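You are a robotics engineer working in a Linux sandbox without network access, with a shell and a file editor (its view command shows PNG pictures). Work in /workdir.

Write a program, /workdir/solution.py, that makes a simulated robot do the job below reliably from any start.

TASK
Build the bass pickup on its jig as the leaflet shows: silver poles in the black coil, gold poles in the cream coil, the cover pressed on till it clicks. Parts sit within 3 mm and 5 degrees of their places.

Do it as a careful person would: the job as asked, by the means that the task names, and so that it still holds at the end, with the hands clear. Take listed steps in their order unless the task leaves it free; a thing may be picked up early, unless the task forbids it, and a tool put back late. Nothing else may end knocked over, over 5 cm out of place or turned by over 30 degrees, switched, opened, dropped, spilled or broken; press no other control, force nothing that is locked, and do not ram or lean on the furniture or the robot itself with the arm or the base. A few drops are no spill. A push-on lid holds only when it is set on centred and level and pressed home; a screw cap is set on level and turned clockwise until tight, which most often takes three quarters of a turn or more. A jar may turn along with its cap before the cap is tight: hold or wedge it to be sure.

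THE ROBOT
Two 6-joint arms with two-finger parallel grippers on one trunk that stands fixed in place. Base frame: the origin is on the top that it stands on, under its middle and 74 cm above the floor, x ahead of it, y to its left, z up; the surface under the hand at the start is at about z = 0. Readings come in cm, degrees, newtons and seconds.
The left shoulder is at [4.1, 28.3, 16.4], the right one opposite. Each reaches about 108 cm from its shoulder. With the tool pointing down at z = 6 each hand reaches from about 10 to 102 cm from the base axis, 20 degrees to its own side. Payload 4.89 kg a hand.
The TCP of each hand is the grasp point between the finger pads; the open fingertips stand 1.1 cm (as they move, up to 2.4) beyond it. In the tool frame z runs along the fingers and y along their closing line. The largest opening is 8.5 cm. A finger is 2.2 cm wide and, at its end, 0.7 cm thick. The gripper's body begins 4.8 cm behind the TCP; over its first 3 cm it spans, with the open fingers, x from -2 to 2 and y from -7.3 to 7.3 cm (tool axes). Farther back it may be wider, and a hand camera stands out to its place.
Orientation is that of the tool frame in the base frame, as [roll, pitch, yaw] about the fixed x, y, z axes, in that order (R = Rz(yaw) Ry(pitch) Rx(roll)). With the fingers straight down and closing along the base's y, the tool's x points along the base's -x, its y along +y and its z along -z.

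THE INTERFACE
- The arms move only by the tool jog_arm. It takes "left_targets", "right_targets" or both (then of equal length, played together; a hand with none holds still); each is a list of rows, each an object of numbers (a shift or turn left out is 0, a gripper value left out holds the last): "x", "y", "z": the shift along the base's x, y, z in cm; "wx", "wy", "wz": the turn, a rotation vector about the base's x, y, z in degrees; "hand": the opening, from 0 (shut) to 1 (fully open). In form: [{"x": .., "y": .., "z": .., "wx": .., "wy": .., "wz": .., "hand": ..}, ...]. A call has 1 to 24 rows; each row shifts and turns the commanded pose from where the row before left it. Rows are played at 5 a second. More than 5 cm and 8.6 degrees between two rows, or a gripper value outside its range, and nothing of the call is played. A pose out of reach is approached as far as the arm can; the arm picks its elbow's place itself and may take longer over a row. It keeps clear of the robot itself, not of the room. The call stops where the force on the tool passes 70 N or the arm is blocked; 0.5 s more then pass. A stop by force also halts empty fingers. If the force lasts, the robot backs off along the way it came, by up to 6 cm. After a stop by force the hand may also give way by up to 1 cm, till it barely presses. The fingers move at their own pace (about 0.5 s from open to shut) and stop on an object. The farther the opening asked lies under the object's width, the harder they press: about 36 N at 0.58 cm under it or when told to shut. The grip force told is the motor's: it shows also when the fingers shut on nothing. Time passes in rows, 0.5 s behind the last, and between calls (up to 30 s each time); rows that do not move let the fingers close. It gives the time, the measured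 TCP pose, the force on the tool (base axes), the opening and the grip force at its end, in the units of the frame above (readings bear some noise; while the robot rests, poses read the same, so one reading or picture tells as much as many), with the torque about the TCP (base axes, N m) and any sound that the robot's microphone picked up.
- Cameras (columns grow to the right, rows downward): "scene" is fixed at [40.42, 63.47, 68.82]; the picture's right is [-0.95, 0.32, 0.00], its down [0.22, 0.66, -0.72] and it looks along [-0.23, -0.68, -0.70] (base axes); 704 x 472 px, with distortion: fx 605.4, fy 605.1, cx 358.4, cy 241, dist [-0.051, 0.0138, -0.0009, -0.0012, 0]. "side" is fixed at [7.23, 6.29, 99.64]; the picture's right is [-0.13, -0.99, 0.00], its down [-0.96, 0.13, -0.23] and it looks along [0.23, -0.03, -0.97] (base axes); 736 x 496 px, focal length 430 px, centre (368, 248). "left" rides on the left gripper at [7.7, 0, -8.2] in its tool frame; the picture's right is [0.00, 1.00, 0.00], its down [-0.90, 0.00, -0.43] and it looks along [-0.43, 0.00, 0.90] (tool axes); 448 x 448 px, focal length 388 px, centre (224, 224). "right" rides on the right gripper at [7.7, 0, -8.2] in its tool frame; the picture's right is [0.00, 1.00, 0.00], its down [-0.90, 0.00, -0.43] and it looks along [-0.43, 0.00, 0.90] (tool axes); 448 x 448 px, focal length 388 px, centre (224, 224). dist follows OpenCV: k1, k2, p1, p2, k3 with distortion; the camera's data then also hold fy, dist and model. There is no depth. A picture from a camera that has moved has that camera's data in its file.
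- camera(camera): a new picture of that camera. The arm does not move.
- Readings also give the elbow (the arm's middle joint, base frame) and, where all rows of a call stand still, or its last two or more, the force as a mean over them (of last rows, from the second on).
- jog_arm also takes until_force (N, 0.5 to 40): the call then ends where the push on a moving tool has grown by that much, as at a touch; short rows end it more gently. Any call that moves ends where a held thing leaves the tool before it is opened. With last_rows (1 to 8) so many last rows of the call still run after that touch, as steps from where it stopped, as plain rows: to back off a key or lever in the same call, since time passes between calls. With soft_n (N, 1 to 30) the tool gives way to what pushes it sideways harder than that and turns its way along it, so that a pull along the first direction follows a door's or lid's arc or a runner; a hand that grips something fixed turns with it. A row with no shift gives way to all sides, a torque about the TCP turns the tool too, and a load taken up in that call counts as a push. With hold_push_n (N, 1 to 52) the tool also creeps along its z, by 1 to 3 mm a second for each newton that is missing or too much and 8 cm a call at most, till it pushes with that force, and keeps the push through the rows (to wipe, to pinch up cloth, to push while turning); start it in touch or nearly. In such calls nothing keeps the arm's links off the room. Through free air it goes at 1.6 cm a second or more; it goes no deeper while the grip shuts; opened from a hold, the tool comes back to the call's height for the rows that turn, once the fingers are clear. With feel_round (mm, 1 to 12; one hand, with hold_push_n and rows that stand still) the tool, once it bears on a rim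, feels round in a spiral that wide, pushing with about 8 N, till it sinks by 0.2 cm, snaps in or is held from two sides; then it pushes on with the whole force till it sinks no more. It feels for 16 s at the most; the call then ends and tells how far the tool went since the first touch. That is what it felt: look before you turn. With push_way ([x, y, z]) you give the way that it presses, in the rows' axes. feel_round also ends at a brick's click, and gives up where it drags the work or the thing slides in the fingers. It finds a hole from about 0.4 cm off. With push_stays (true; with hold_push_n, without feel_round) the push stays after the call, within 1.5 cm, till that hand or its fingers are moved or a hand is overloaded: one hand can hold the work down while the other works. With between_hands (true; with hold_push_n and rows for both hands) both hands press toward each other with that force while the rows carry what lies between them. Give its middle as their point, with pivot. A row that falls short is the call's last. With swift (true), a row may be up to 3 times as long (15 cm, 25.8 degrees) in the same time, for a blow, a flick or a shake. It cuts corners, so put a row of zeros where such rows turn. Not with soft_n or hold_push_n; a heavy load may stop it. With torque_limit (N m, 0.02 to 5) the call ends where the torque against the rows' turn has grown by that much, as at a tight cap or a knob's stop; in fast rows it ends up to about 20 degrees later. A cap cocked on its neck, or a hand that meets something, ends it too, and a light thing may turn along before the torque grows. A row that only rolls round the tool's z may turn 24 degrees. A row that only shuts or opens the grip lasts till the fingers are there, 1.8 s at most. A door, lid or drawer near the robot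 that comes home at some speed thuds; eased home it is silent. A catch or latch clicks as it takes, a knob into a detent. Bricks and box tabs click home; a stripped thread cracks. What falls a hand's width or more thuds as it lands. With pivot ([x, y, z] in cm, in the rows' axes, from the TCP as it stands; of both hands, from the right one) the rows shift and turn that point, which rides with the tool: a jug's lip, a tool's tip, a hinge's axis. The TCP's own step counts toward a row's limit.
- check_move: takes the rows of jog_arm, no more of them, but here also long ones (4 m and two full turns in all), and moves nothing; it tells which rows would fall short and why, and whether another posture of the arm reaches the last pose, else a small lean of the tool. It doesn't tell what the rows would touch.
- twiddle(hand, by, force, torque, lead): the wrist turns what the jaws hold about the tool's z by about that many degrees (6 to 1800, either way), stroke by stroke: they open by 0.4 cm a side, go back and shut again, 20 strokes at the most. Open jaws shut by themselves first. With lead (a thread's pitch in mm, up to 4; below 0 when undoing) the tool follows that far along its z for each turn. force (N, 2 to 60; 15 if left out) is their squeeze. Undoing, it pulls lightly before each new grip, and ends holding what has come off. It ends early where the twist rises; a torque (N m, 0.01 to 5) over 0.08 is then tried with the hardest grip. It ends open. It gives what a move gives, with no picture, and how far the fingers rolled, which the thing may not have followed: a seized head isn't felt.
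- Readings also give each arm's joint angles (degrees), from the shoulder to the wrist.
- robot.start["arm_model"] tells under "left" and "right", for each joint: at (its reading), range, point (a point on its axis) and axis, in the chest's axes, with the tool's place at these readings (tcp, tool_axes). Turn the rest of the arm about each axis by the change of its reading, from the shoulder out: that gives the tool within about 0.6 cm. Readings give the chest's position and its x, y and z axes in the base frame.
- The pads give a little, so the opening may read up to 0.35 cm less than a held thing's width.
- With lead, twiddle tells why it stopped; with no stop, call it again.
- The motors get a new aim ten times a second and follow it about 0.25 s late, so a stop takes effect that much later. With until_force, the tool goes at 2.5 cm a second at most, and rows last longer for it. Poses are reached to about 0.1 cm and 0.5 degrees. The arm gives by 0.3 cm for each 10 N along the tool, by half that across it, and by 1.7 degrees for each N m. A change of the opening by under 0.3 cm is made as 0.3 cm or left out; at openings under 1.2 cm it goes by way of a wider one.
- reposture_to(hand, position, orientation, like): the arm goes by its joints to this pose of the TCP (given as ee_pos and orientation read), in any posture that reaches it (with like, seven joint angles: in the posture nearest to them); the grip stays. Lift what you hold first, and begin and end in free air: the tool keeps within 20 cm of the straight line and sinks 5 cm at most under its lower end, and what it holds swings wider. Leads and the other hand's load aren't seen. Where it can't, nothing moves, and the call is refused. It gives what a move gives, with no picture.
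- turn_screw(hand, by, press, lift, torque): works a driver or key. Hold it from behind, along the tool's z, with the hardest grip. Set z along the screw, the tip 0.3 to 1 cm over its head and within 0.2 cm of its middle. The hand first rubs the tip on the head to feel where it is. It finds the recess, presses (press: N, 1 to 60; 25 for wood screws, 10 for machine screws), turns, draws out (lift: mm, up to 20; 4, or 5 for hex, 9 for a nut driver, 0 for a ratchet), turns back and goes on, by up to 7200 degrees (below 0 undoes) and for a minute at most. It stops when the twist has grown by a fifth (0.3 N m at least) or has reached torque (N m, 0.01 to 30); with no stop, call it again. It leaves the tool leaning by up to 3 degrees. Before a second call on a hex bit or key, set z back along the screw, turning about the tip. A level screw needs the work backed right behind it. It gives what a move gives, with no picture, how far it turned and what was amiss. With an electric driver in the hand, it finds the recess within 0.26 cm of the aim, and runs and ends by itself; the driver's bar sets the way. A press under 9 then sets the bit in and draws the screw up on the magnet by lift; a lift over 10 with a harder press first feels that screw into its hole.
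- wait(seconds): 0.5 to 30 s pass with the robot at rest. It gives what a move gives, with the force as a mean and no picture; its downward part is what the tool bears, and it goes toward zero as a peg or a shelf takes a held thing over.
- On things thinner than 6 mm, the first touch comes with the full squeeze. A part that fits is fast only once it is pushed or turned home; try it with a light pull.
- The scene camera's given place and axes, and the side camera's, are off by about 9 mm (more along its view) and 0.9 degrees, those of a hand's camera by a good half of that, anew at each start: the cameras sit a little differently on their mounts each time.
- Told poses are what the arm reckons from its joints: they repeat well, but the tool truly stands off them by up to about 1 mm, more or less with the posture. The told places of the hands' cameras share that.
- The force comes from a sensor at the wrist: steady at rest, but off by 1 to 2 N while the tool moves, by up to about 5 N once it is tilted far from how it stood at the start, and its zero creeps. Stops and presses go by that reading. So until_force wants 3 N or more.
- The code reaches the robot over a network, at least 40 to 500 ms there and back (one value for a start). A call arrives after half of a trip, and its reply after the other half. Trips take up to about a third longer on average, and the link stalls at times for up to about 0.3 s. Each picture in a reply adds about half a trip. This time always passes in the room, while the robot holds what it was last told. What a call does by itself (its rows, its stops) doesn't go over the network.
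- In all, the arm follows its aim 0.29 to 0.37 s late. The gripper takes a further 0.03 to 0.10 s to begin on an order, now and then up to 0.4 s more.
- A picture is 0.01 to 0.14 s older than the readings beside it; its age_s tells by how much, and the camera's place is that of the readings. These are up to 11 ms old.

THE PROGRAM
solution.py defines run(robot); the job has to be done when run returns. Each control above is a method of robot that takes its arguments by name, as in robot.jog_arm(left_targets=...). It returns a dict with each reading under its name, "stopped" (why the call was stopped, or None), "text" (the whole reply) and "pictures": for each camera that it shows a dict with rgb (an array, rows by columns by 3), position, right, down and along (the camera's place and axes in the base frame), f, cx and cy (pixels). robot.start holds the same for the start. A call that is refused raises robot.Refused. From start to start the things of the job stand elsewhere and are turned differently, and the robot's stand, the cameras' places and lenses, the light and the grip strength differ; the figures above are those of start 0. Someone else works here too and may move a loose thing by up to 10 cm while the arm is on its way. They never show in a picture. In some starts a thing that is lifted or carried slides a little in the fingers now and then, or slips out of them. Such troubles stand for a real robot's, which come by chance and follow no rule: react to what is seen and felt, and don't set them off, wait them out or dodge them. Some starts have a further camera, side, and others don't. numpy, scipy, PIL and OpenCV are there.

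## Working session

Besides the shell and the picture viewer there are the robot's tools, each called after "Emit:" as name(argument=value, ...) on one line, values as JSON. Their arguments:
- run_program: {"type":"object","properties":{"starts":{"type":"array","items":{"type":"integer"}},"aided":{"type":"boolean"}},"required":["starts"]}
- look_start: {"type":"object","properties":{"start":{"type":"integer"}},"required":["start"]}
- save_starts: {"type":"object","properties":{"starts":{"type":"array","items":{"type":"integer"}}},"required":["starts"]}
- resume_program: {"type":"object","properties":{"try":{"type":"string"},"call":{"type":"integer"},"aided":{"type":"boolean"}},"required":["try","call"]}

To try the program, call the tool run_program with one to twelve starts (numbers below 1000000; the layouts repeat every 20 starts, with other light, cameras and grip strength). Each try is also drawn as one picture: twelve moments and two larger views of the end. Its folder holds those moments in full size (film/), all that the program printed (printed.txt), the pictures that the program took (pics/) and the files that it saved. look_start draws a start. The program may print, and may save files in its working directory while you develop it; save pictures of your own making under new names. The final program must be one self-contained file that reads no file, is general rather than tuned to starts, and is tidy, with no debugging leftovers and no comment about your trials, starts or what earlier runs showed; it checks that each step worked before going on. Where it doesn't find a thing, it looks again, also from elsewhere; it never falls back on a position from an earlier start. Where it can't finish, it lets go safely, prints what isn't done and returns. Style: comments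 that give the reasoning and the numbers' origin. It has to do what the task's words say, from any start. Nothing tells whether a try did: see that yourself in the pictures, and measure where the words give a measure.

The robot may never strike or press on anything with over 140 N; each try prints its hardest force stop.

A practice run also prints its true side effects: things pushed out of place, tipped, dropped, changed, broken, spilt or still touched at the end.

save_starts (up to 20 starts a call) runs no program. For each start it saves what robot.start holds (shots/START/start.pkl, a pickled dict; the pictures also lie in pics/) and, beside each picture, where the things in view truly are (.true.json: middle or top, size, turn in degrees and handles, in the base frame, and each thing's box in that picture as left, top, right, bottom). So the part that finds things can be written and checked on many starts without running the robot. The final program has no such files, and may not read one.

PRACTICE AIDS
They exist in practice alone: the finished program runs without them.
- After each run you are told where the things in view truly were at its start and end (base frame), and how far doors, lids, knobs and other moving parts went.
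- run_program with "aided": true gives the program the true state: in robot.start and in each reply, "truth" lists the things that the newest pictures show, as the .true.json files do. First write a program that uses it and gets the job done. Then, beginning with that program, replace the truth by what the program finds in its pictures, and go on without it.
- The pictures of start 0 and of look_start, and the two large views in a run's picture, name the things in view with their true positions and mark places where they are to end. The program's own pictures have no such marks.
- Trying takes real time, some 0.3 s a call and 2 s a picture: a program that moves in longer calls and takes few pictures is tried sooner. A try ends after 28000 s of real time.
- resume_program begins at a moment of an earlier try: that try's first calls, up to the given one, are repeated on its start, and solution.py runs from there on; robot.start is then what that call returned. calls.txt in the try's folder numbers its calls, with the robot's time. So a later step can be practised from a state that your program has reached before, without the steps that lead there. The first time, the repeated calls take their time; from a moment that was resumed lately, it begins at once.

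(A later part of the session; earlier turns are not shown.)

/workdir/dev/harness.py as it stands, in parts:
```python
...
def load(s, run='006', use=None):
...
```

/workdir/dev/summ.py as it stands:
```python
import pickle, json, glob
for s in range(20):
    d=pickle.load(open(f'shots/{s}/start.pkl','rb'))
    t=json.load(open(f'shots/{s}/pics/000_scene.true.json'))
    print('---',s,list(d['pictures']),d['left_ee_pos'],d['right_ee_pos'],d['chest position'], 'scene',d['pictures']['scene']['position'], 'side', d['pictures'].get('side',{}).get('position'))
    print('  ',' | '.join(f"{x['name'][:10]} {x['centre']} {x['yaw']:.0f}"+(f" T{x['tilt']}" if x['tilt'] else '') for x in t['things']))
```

View /workdir/start0/pics/000_scene.png

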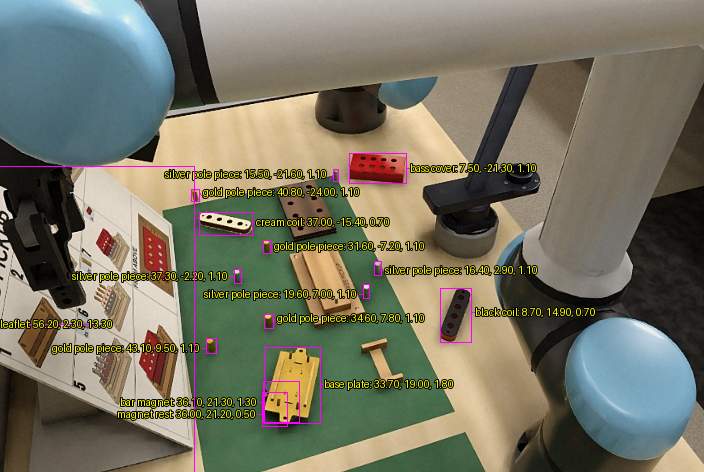

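```bash
cd /workdir; ls runs runs/008*; cat runs/008*/notes.txt | tail -40; python3 dev/summ.py 2>&1 | head -80; python3 - <<'E'
import pickle
s=pickle.load(open('shots/0/start.pkl','rb'))
print(s['arm_model'])
E
```

```text
runs:
002_start0
003_start5
004_start5
005_start5
006_start0
006_start1
006_start12
006_start13
006_start14
006_start16
006_start18
006_start2
006_start3
006_start4
006_start7
006_start9
007_start5
008_start5
009_start5

runs/008_start5:
calls.txt
film
film.png
moves.txt
notes.txt
pics
printed.txt
shots.pkl
solution.py
#19 [('plate', [35.3, 20.1, 0.1]), ('cover', [38.3, -23.2, 0.0]), ('rack', [23.3, -14.5, -0.0]), ('cream coil', [36.3, 3.1, -0.1]), ('black coil', [8.4, 20.4, 0.0]), ('magnet', [28.7, 19.8, 1.0]), ('plate rest', [21.9, 19.6, 0.1]), ('gold pole', [36.5, 11.6, 0.0]), ('gold pole', [39.0, -5.3, -0.0]), ('gold pole', [32.9, -5.9, -0.0]), ('silver pole', [29.7, -23.5, -0.0]), ('silver pole', [30.2, -3.0, -0.0]), ('silver pole', [41.6, 1.9, -0.0]), ('silver pole', [12.0, 1.2, -0.0]), ('gold pole', [8.0, -5.1, -0.0])]
#19 ===== plate
#20 close plate plate 0.99 [-0.01 0.00 -0.05 | -0.3 -0.4 0.0]
#20 down None [0.16 0.02 0.02 | 0.0 0.1 -0.1]
#20 gap 4.49
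#21 held 0.87 [0.01 0.01 -0.02 | 0.1 -0.1 -0.1]
#21 jig 0.81 [0.07 -0.03 -0.00 | -0.0 0.0 0.1]
#21 error [-0.11 0.02 0.00 | 0.1 -0.2 -0.4] aim [0.19 0.04 -0.02 | -0.1 -0.1 0.1]
#21 over [-0.11 -0.03 0.02 | 0.1 0.2 0.1]
#21 set stopped in row 9 (left hand): the force on the tool changed by as much as was asked; the commanded pose now lies on the row's line, as far along as the tool got 0.22 [-0.5 -1.8 -1.8]
#22 held 0.88 [-0.01 0.02 -0.02 | 0.1 0.1 0.1]
#22 jig 0.81 [0.07 -0.02 0.00 | 0.0 -0.0 -0.0]
#22 error [-0.04 0.01 -0.04 | -0.2 0.4 0.2] aim [0.08 0.03 0.02 | 0.3 0.4 -0.0]
#22 over [-0.02 -0.01 -0.03 | -0.1 -0.4 0.2]
#22 set stopped in row 11 (left hand): the force on the tool changed by as much as was asked; the commanded pose now lies on the row's line, as far along as the tool got 0.04 [-0.7  0.   0.5]
#23 jig 0.93 [-0.03 0.00 0.01 | 0.0 -0.0 0.0]
#23 placed plate 0.93 [-0.01 -0.04 0.03 | -0.1 0.0 0.1]
#23 ===== magnet
#24 close magnet magnet 1.0 [-0.06 -0.00 -0.01 | -0.0 -0.0 -0.2]
#24 down None [-0.07 -0.07 -0.01 | 0.1 -0.2 -0.2]
#24 gap 1.21
#25 held 0.81 [-0.02 -0.06 -0.03 | 0.0 -0.1 0.2]
#25 jig 0.9 [0.01 -0.01 -0.00 | 0.0 -0.0 0.0]
#25 base 0.79 [-0.01 0.01 0.00 | 0.0 0.0 0.0]
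#25 error [-0.01 0.02 -0.03 | -0.1 -0.1 0.2] aim [0.01 0.08 -0.00 | 0.2 -0.1 0.0]
#25 over [-0.02 -0.12 0.03 | -0.1 0.2 0.2]
#25 set stopped in row 4 (left hand): the force on the tool changed by as much as was asked; the commanded pose now lies on the row's line, as far along as the tool got 0.27 [-1.6 -0.3 -0.3]
#26 held 0.78 [0.01 0.02 -0.01 | 0.0 -0.1 0.1]
#26 jig 0.92 [0.01 -0.01 -0.00 | 0.0 -0.0 -0.0]
#26 base 0.72 [0.00 -0.01 0.00 | 0.0 0.0 0.0]
#26 error [-0.03 -0.04 0.01 | -0.1 0.1 -0.2] aim [0.03 -0.03 -0.02 | 0.1 0.3 0.2]
#26 over [0.00 -0.02 0.03 | -0.1 -0.1 -0.2]
#26 set stopped in row 6 (left hand): the force on the tool changed by as much as was asked; the commanded pose now lies on the row's line, as far along as the tool got 0.06 [-0.1 -0.2  0.5]
#27 jig 0.95 [-0.02 0.03 0.03 | 0.0 0.0 -0.0]
#27 base 0.92 [-0.00 -0.01 0.00 | -0.0 0.0 -0.1]
#27 placed magnet 0.96 [0.28 -0.02 0.39 | 0.2 1.2 -0.7]
#27 ===== black coil
--- 0 ['scene', 'right', 'left', 'side'] [51.54, 22.15, 33.28] [54.49, -13.45, 34.39] [0.0, -0.0, 16.42] scene [40.42 63.47 68.82] side [ 7.23  6.29 99.64]
   base plate [33.7, 19.0, 1.8] 66 T12 | bar magnet [36.1, 21.3, 1.3] -70 | black coil [8.7, 14.9, 0.7] 49 | silver pol [16.4, 2.9, 1.1] -62 | silver pol [19.6, 7.0, 1.1] -111 | silver pol [15.5, -21.6, 1.1] -122 | silver pol [37.3, -2.2, 1.1] 87 | cream coil [37.0, -15.4, 0.7] -36 | gold pole  [40.8, -24.0, 1.1] -154 | gold pole  [34.6, 7.8, 1.1] -22 | gold pole  [43.1, 9.5, 1.1] 159 | gold pole  [31.6, -7.2, 1.1] -95 | bass cover [7.5, -21.3, 1.1] 154 | leaflet [56.2, 2.3, 13.3] -93 | magnet res [36.0, 21.2, 0.5] -70 | knurled nu [30.3, 41.5, 1.8] -90
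--- 1 ['scene', 'right', 'left', 'side'] [53.15, 17.88, 32.3] [59.83, -27.85, 25.97] [-0.02, -0.0, 16.41] scene [-0.66 73.45 62.91] side [ 29.24  -5.58 106.83]
   base plate [20.4, 25.6, 0.8] -88 | bar magnet [19.6, 15.2, 1.3] -126 | black coil [44.7, 22.0, 0.7] -110 | silver pol [19.7, 9.1, 1.1] -145 | silver pol [29.9, 10.6, 1.1] 167 | silver pol [21.7, -5.9, 1.1] 32 | silver pol [37.1, -1.0, 1.1] -46 | cream coil [43.9, -9.7, 0.7] -146 | gold pole  [36.1, -8.4, 1.1] 45 | gold pole  [20.7, -25.2, 1.1] -122 | gold pole  [42.1, -3.1, 1.1] -5 | gold pole  [39.3, 9.3, 1.1] -104 | bass cover [13.2, -7.2, 1.1] -33 | leaflet [61.1, 0.5, 13.3] -90 | switch tip [39.3, 36.5, 1.6] -90 | knurled nu [35.3, 36.5, 1.8] -90
--- 2 ['scene', 'right', 'left', 'side'] [49.72, 25.97, 33.4] [50.53, -24.29, 25.32] [-0.01, -0.01, 16.4] scene [ 15.68 -68.5   71.21] side [-10.88 -30.83 132.97]
   base plate [9.9, 14.6, 0.8] 35 | bar magnet [27.1, 21.0, 1.3] -93 | black coil [31.5, -1.6, 0.7] 88 | silver pol [36.1, -9.5, 1.1] 130 | silver pol [35.2, -12.5, 1.1] -156 | silver pol [32.5, -17.3, 1.1] 120 | silver pol [32.3, -21.4, 1.1] 67 | cream coil [12.1, 6.6, 0.7] 110 | gold pole  [31.5, 8.9, 1.1] -49 | gold pole  [44.5, 10.6, 1.1] -79 | gold pole  [30.6, -12.9, 1.1] -9 | gold pole  [15.1, -3.1, 1.1] -9 | bass cover [38.1, 9.5, 1.1] 84 | leaflet [58.1, 5.5, 13.3] -90 | pole rack [23.3, -14.5, 0.7] -90 | knurled nu [30.3, 41.5, 1.8] -90
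--- 3 ['scene', 'right', 'left', 'side'] [55.23, 9.99, 27.08] [52.25, -30.02, 28.24] [-0.01, 0.0, 16.39] scene [35.92 76.12 31.93] side [11.89 16.57 98.73]
   base plate [38.1, 15.3, 2.0] -12 T12 | bar magnet [35.9, 11.8, 1.3] -89 | black coil [40.2, -1.1, 0.7] -106 | silver pol [14.4, 6.1, 1.1] -41 | silver pol [44.3, -29.2, 1.1] 67 | silver pol [20.1, -9.7, 1.1] -137 | silver pol [37.1, -23.6, 1.1] 137 | cream coil [38.3, -12.8, 0.7] 84 | gold pole  [43.9, -9.7, 1.1] -34 | gold pole  [15.5, -5.9, 1.1] 89 | gold pole  [23.8, -9.8, 1.1] 45 | gold pole  [7.2, -9.8, 1.1] 131 | bass cover [13.4, -19.8, 1.1] 103 | leaflet [61.1, -4.8, 13.3] -91 | magnet res [35.9, 11.8, 0.5] -89 | pole rack [28.3, -19.5, 0.7] -90
--- 4 ['scene', 'right', 'left', 'side'] [53.1, 18.15, 32.32] [47.57, -29.72, 34.5] [0.02, 0.01, 16.39] scene [ 13.24 -72.68  74.59] side [29.14 87.01 97.17]
   base plate [21.6, 12.4, 2.2] -95 T2 | bar magnet [24.3, 18.7, 1.3] -55 | black coil [36.7, 13.9, 0.7] -96 | silver pol [14.0, -3.1, 1.1] -94 | silver pol [34.7, -31.6, 1.1] 91 | silver pol [38.4, -21.8, 1.1] 95 | silver pol [11.4, -12.2, 1.1] 146 | cream coil [17.3, 6.5, 0.7] -145 | gold pole  [35.8, -25.5, 1.1] 65 | gold pole  [16.8, 0.8, 1.1] -158 | gold pole  [16.0, -33.3, 1.1] 61 | gold pole  [15.2, -10.8, 1.1] 16 | bass cover [40.9, -12.9, 1.1] -98 | leaflet [60.7, -1.7, 13.3] -87 | switch tip [39.3, 36.5, 1.6] -90 | knurled nu [35.3, 36.5, 1.8] -90
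--- 5 ['scene', 'right', 'left', 'side'] [59.67, 10.55, 27.46] [57.24, -29.71, 27.24] [0.0, 0.0, 16.43] scene [ 30.23  11.01 100.72] side [ 7.2  73.86 47.72]
   base plate [35.2, 20.0, 0.8] -92 | bar magnet [28.6, 19.7, 1.3] -119 | black coil [8.3, 20.3, 0.7] 2 | silver pol [29.7, -23.5, 1.1] 126 | silver pol [30.2, -3.0, 1.1] -150 | silver pol [12.0, 1.1, 1.1] -118 | silver pol [41.5, 1.8, 1.1] 140 | cream coil [36.2, 3.0, 0.7] -68 | gold pole  [36.4, 11.5, 1.1] 99 | gold pole  [38.9, -5.3, 1.1] -12 | gold pole  [32.8, -5.9, 1.1] 156 | gold pole  [8.0, -5.1, 1.1] 147 | bass cover [38.3, -23.2, 1.1] 127 | leaflet [56.2, -2.9, 13.3] -91 | magnet res [28.6, 19.7, 0.5] -119
--- 6 ['scene', 'right', 'left', 'side'] [59.03, 27.64, 30.36] [54.47, -13.68, 31.16] [0.0, 0.0, 16.4] scene [31.68 80.59 61.65] side [-10.28  16.36 102.45]
   base plate [37.2, 20.9, 2.0] -56 T4 | bar magnet [41.9, 21.4, 1.3] -69 | black coil [20.5, 18.9, 0.7] 21 | silver pol [15.7, 7.5, 1.1] 111 | silver pol [23.8, -25.0, 1.1] 34 | silver pol [12.2, -1.2, 1.1] -65 | silver pol [42.1, -0.9, 1.1] -178 | cream coil [34.2, 7.5, 0.7] -57 | gold pole  [15.3, -12.9, 1.1] 5 | gold pole  [9.5, -7.3, 1.1] -67 | gold pole  [30.5, -23.1, 1.1] 98 | gold pole  [31.6, -19.2, 1.1] 82 | bass cover [38.5, -10.5, 1.1] -100 | leaflet [57.8, 10.6, 13.3] -91 | magnet res [41.9, 21.4, 0.5] -69 | plate rest [34.4, 18.6, 0.7] -69
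--- 7 ['scene', 'right', 'left', 'side'] [58.79, 32.42, 35.3] [53.67, -16.48, 26.06] [-0.0, -0.0, 16.41] scene [ 42.22 -81.91  53.51] side [ -9.02   6.51 107.1 ]
   base plate [10.2, 7.2, 0.8] -91 | bar magnet [24.6, 26.7, 1.3] -74 | black coil [35.7, 23.3, 0.7] 87 | silver pol [18.2, -26.2, 1.1] 30 | silver pol [8.8, -8.2, 1.1] 12 | silver pol [3.6, -16.5, 1.1] -166 | silver pol [24.6, 18.2, 1.1] -35 | cream coil [32.5, 7.0, 0.7] -114 | gold pole  [28.9, 17.2, 1.1] -158 | gold pole  [33.3, 14.5, 1.1] -33 | gold pole  [8.2, 15.9, 1.1] 150 | gold pole  [23.5, -23.1, 1.1] -13 | bass cover [31.3, -10.3, 1.1] 70 | leaflet [52.5, 11.0, 13.3] -89 | pole rack [18.3, -9.5, 0.7] -90
--- 8 ['scene', 'right', 'left', 'side'] [54.22, 14.42, 33.94] [67.71, -34.58, 28.79] [0.0, 0.01, 16.39] scene [  7.57  -4.75 111.  ] side [27.2  65.63 83.79]
   base plate [43.4, 24.1, 0.8] -96 | bar magnet [39.8, 15.6, 1.3] -126 | black coil [13.3, 0.8, 0.7] 127 | silver pol [38.8, 2.6, 1.1] 23 | silver pol [35.8, 6.9, 1.1] 176 | silver pol [14.8, -9.8, 1.1] -148 | cream coil [37.1, -6.8, 0.7] -67 | gold pole  [38.9, -14.1, 1.1] -157 | gold pole  [47.7, -5.1, 1.1] 60 | gold pole  [20.4, -4.3, 1.1] -111 | gold pole  [21.2, 5.9, 1.1] 71 | bass cover [25.8, -33.4, 1.1] 168 | leaflet [61.7, -4.7, 13.3] -89 | magnet res [39.8, 15.6, 0.5] -126 | plate rest [33.3, 20.2, 0.7] -126 | switch tip [39.3, 36.5, 1.6] -90
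--- 9 ['scene', 'right', 'left', 'side'] [54.96, 11.33, 27.55] [64.82, -46.68, 29.32] [0.0, 0.0, 16.39] scene [26.29 73.9  66.38] side [  5.53   7.21 110.12]
   base plate [35.6, 21.6, 1.5] -91 T17 | bar magnet [31.9, 13.9, 1.3] -94 | black coil [40.3, 8.9, 0.7] 70 | silver pol [37.5, -20.7, 1.1] -137 | silver pol [25.1, 4.9, 1.1] 0 | silver pol [31.9, -33.8, 1.1] 64 | silver pol [35.1, -28.4, 1.1] 159 | cream coil [44.0, -10.7, 0.7] 156 | gold pole  [16.0, -28.0, 1.1] 110 | gold pole  [19.6, -9.5, 1.1] -139 | gold pole  [44.8, -24.5, 1.1] 89 | gold pole  [21.8, 4.2, 1.1] -117 | bass cover [13.1, -5.1, 1.1] 69 | leaflet [62.8, -1.4, 13.3] -88 | magnet res [31.9, 13.9, 0.5] -94 | plate rest [26.8, 14.5, 0.7] -90
--- 10 ['scene', 'right', 'left', 'side'] [54.19, 14.47, 32.1] [66.33, -41.13, 28.14] [-0.01, -0.01, 16.39] scene [ 38.66 -61.05  97.17] side [ 2.48 86.12 52.73]
   base plate [16.0, 30.1, 1.9] 142 T11 | bar magnet [33.5, 25.3, 1.3] -109 | black coil [22.0, 5.2, 0.7] -56 | silver pol [19.2, -1.5, 1.1] -66 | silver pol [28.8, 21.6, 1.1] -54 | silver pol [39.7, 4.9, 1.1] 63 | silver pol [17.0, -10.9, 1.1] -136 | cream coil [43.7, 16.9, 0.7] -135 | gold pole  [13.4, 8.4, 1.1] 74 | gold pole  [23.7, -18.9, 1.1] -1 | gold pole  [13.2, 0.5, 1.1] -105 | gold pole  [42.3, 8.0, 1.1] -169 | bass cover [43.3, -24.7, 1.1] 95 | leaflet [61.0, 9.1, 13.3] -85 | magnet res [33.5, 25.3, 0.5] -109 | leaflet [62.7, -75.0, 13.3] -90
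--- 11 ['scene', 'right', 'left', 'side'] [54.62, 12.95, 30.95] [56.1, -36.11, 33.21] [0.01, 0.01, 16.39] scene [ 26.55 -12.93 109.44] side [14.41 83.62 45.2 ]
   base plate [28.9, 21.4, 0.8] -44 | bar magnet [32.1, 13.5, 1.3] -90 | black coil [43.1, 25.4, 0.7] -56 | silver pol [18.8, -17.1, 1.1] 87 | silver pol [38.6, -1.5, 1.1] -64 | silver pol [41.3, -5.3, 1.1] -12 | silver pol [42.9, -2.4, 1.1] 17 | cream coil [42.0, -13.1, 0.7] 171 | gold pole  [10.0, 8.4, 1.1] -168 | gold pole  [42.9, -19.5, 1.1] -2 | gold pole  [27.9, -31.0, 1.1] 84 | gold pole  [22.2, -21.4, 1.1] 82 | bass cover [15.7, -7.7, 1.1] 159 | leaflet [61.4, -9.3, 13.3] -95 | magnet res [32.1, 13.5, 0.5] -90 | switch tip [39.3, 36.5, 1.6] -90
--- 12 ['scene', 'right', 'left', 'side'] [50.36, 43.13, 25.31] [55.74, -6.51, 31.1] [0.02, 0.01, 16.4] scene [ 37.04 -53.85  69.35] side [  7.2   30.67 101.42]
   base plate [34.4, 29.1, 1.9] -122 T14 | bar magnet [31.7, 27.0, 1.3] -94 | black coil [22.6, 31.6, 0.7] 12 | silver pol [17.8, 23.7, 1.1] 12 | silver pol [6.8, 7.6, 1.1] -18 | silver pol [13.1, -2.7, 1.1] 173 | silver pol [17.0, 1.3, 1.1] 100 | cream coil [34.0, 0.7, 0.7] 70 | gold pole  [38.4, 18.4, 1.1] -55 | gold pole  [33.9, -10.4, 1.1] -145 | gold pole  [37.0, -13.8, 1.1] 87 | gold pole  [17.1, -1.6, 1.1] 46 | bass cover [0.5, -11.2, 1.1] 3 | control kn [42.8, 55.3, 1.0] -90 | switch tip [34.3, 46.5, 1.6] -90 | leaflet [54.7, 13.9, 13.3] -98
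--- 13 ['scene', 'right', 'left', 'side'] [61.83, 23.73, 29.62] [56.64, -33.31, 32.87] [0.0, -0.01, 16.37] scene [ 19.34 -52.85  90.34] side [  6.87 -84.47  38.71]
   base plate [42.4, 8.3, 2.1] -115 | bar magnet [33.3, 17.1, 1.3] -76 | black coil [38.5, 28.9, 0.7] 85 | silver pol [33.5, -8.1, 1.1] 167 | silver pol [42.0, -15.0, 1.1] -86 | silver pol [48.2, -16.1, 1.1] 89 | silver pol [39.9, -2.4, 1.1] 132 | cream coil [40.9, 5.2, 0.7] -99 | gold pole  [19.9, 1.3, 1.1] 138 | gold pole  [20.4, -9.8, 1.1] -27 | gold pole  [22.7, 15.6, 1.1] 57 | gold pole  [43.3, -5.7, 1.1] -48 | bass cover [36.3, -16.2, 1.1] -87 | leaflet [61.5, -5.8, 13.3] -93 | switch tip [39.3, 41.5, 1.6] -90 | magnet res [33.3, 17.1, 0.5] -76
--- 14 ['scene', 'right', 'left', 'side'] [52.56, 19.6, 31.92] [56.92, -33.37, 25.6] [0.0, -0.0, 16.4] scene [40.03 65.82 67.79] side [  7.67  21.53 100.38]
   base plate [33.8, 11.8, 2.2] -48 T16 | bar magnet [34.8, 14.5, 1.3] -90 | black coil [36.2, 21.7, 0.7] -9 | silver pol [16.9, -1.0, 1.1] -48 | silver pol [10.3, -8.3, 1.1] -149 | silver pol [16.4, -5.0, 1.1] -59 | silver pol [22.6, -8.2, 1.1] 72 | cream coil [38.4, 5.7, 0.7] 176 | gold pole  [40.3, 1.3, 1.1] -22 | gold pole  [23.5, -0.3, 1.1] -108 | gold pole  [21.3, 7.8, 1.1] -56 | gold pole  [38.8, -13.9, 1.1] -143 | bass cover [42.2, -6.8, 1.1] -28 | leaflet [61.0, -5.0, 13.3] -90 | magnet res [34.8, 14.5, 0.5] -90 | switch tip [39.3, 36.5, 1.6] -90
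--- 15 ['scene', 'right', 'left', 'side'] [60.33, 32.49, 35.35] [52.04, -20.99, 31.48] [0.0, -0.01, 16.4] scene [33.27 82.15 63.44] side [  1.77 -12.16 102.29]
   base plate [40.5, 8.5, 1.9] -50 T12 | bar magnet [34.5, 29.2, 1.3] -66 | black coil [44.5, 28.5, 0.7] 76 | silver pol [22.3, 5.6, 1.1] -177 | silver pol [9.6, -2.2, 1.1] 61 | silver pol [34.8, -22.6, 1.1] -170 | silver pol [20.6, -0.5, 1.1] -39 | cream coil [42.7, 8.6, 0.7] -100 | gold pole  [41.7, -1.0, 1.1] 117 | gold pole  [24.0, 13.3, 1.1] 14 | gold pole  [7.3, -7.0, 1.1] 116 | gold pole  [47.5, -9.0, 1.1] -60 | bass cover [40.4, -17.6, 1.1] 91 | leaflet [62.0, 8.4, 13.3] -92 | pole rack [28.3, -9.5, 0.7] -90 | control kn [47.8, 55.3, 1.0] -90
--- 16 ['scene', 'right', 'left', 'side'] [59.48, 40.02, 25.96] [46.77, -7.95, 34.43] [-0.02, 0.0, 16.39] scene [ 11.38 -44.05  92.66] side [-20.38 -10.92 135.78]
   base plate [37.3, 4.9, 1.8] 125 T22 | bar magnet [31.9, 29.4, 1.3] -98 | black coil [41.5, 26.3, 0.7] -96 | silver pol [36.8, 18.6, 1.1] -33 | silver pol [16.3, -10.3, 1.1] 19 | silver pol [20.7, 3.0, 1.1] -180 | silver pol [13.2, 1.2, 1.1] 49 | cream coil [42.2, -1.8, 0.7] -179 | gold pole  [42.3, -8.7, 1.1] 137 | gold pole  [32.2, 20.4, 1.1] -26 | gold pole  [15.7, 14.7, 1.1] -71 | gold pole  [21.0, -0.9, 1.1] 170 | bass cover [39.7, -17.1, 1.1] -70 | leaflet [59.5, 2.0, 13.3] -89 | control kn [47.8, 55.3, 1.0] -90 | switch tip [39.3, 46.5, 1.6] -90
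--- 17 ['scene', 'right', 'left', 'side'] [52.07, 28.81, 30.71] [60.34, -24.82, 33.45] [0.02, -0.01, 16.4] scene [32.45 75.85 76.29] side [ -3.54 -73.43  48.26]
   base plate [37.6, 30.8, 1.7] 40 T10 | bar magnet [34.0, 28.6, 1.3] -83 | black coil [26.8, 34.2, 0.7] -168 | silver pol [46.2, -5.7, 1.1] 48 | silver pol [9.2, -3.1, 1.1] -8 | silver pol [40.3, 12.7, 1.1] -20 | silver pol [39.5, 3.7, 1.1] 27 | cream coil [43.9, 26.6, 0.7] -81 | gold pole  [33.2, 19.0, 1.1] -143 | gold pole  [21.3, -20.4, 1.1] 117 | gold pole  [18.8, 6.9, 1.1] -97 | gold pole  [38.9, -19.7, 1.1] 152 | bass cover [39.6, -11.6, 1.1] -96 | magnet res [34.2, 28.7, 0.5] -83 | leaflet [61.5, 3.1, 13.3] -89 | switch tip [39.3, 46.5, 1.6] -90
--- 18 ['scene', 'right', 'left', 'side'] [52.99, 18.46, 28.12] [46.97, -30.67, 28.13] [-0.01, 0.0, 16.39] scene [-25.69  41.43  79.23] side [-13.34 -11.39 135.16]
   base plate [32.7, 24.0, 0.8] 12 | bar magnet [23.5, 15.9, 1.3] -98 | black coil [2.0, 16.8, 0.7] 53 | silver pol [7.9, -1.1, 1.1] 59 | silver pol [27.8, -0.1, 1.1] -7 | silver pol [29.7, -20.6, 1.1] 156 | silver pol [35.9, -22.7, 1.1] -140 | cream coil [36.0, 5.6, 0.7] 59 | gold pole  [-4.6, -12.2, 1.1] -104 | gold pole  [9.7, -10.5, 1.1] -155 | gold pole  [26.9, 8.0, 1.1] -88 | bass cover [29.0, -9.9, 1.1] 82 | leaflet [52.1, 1.7, 13.3] -87 | magnet res [23.5, 15.9, 0.5] -98 | switch tip [29.3, 41.5, 1.6] -90 | pole rack [18.3, -14.5, 0.7] -90
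--- 19 ['scene', 'right', 'left', 'side'] [51.33, 22.62, 35.35] [53.34, -17.53, 27.11] [0.01, -0.01, 16.39] scene [ 4.52 72.59 67.84] side [  9.51 -68.58  67.78]
   base plate [38.2, 27.1, 1.6] -113 T11 | bar magnet [33.8, 25.4, 1.3] -86 | black coil [21.8, 9.0, 0.7] -74 | silver pol [38.6, -4.0, 1.1] 93 | silver pol [38.0, 3.9, 1.1] 130 | silver pol [13.9, -11.8, 1.1] 174 | silver pol [16.6, 6.5, 1.1] 133 | cream coil [44.1, 19.3, 0.7] -150 | gold pole  [48.9, -8.5, 1.1] -102 | gold pole  [13.7, 0.4, 1.1] -125 | gold pole  [35.4, -16.5, 1.1] 136 | gold pole  [37.6, -9.2, 1.1] 170 | bass cover [37.4, -25.5, 1.1] 9 | leaflet [62.1, 13.6, 13.3] -92 | pole rack [28.3, -9.5, 0.7] -90 | magnet res [33.9, 25.4, 0.5] -86
{'left': {'at': [7.86, -1.86, 0.0, 93.92, 92.1, 89.96, 7.8], 'range': [[-170.0, 170.0], [-95.0, 112.0], [0.0, 0.0], [2.0, 164.0], [-66.0, 273.0], [-170.0, 170.0], [-175.0, 175.0]], 'point': [[6.0, 42.0, 0.0], [4.11, 28.33, 0.0], [4.11, 28.33, 0.0], [4.54, 41.5, 42.48], [43.34, 36.14, 41.07], [41.61, 23.56, 41.07], [51.52, 22.18, 31.08]], 'axis': [[0.0, 0.0, -1.0], [0.1367, 0.9906, 0.0], [0.0, 0.0, 0.0], [0.1367, 0.9906, 0.0], [-0.1367, -0.9906, 0.0], [0.9906, -0.1367, 0.0008], [-0.0006, 0.0008, 1.0]], 'slides': [False, False, False, False, False, False, False], 'tcp': [51.53, 22.17, 16.88], 'tool_axes': [[-1.0, 0.001, -0.0006], [0.001, 1.0, -0.0008], [0.0006, -0.0008, -1.0]]}, 'right': {'at': [16.71, 7.35, 0.0, 82.57, 89.92, 90.0, 16.7], 'range': [[-170.0, 170.0], [-95.0, 112.0], [0.0, 0.0], [2.0, 164.0], [-66.0, 273.0], [-170.0, 170.0], [-175.0, 175.0]], 'point': [[6.0, -42.0, 0.0], [2.03, -28.78, 0.0], [2.03, -28.78, 0.0], [11.01, -39.77, 42.15], [48.55, -28.49, 42.21], [44.9, -16.33, 42.21], [54.48, -13.46, 32.2]], 'axis': [[0.0, 0.0, 1.0], [-0.2875, 0.9578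, 0.0], [0.0, 0.0, 0.0], [-0.2875, 0.9578, 0.0], [0.2875, -0.9578, 0.0], [-0.9578, -0.2875, 0.0001], [-0.0002, 0.0, -1.0]], 'slides': [False, False, False, False, False, False, False], 'tcp': [54.48, -13.45, 18.0], 'tool_axes': [[-1.0, -0.0001, 0.0002], [-0.0001, 1.0, 0.0], [-0.0002, 0.0, -1.0]]}}
```

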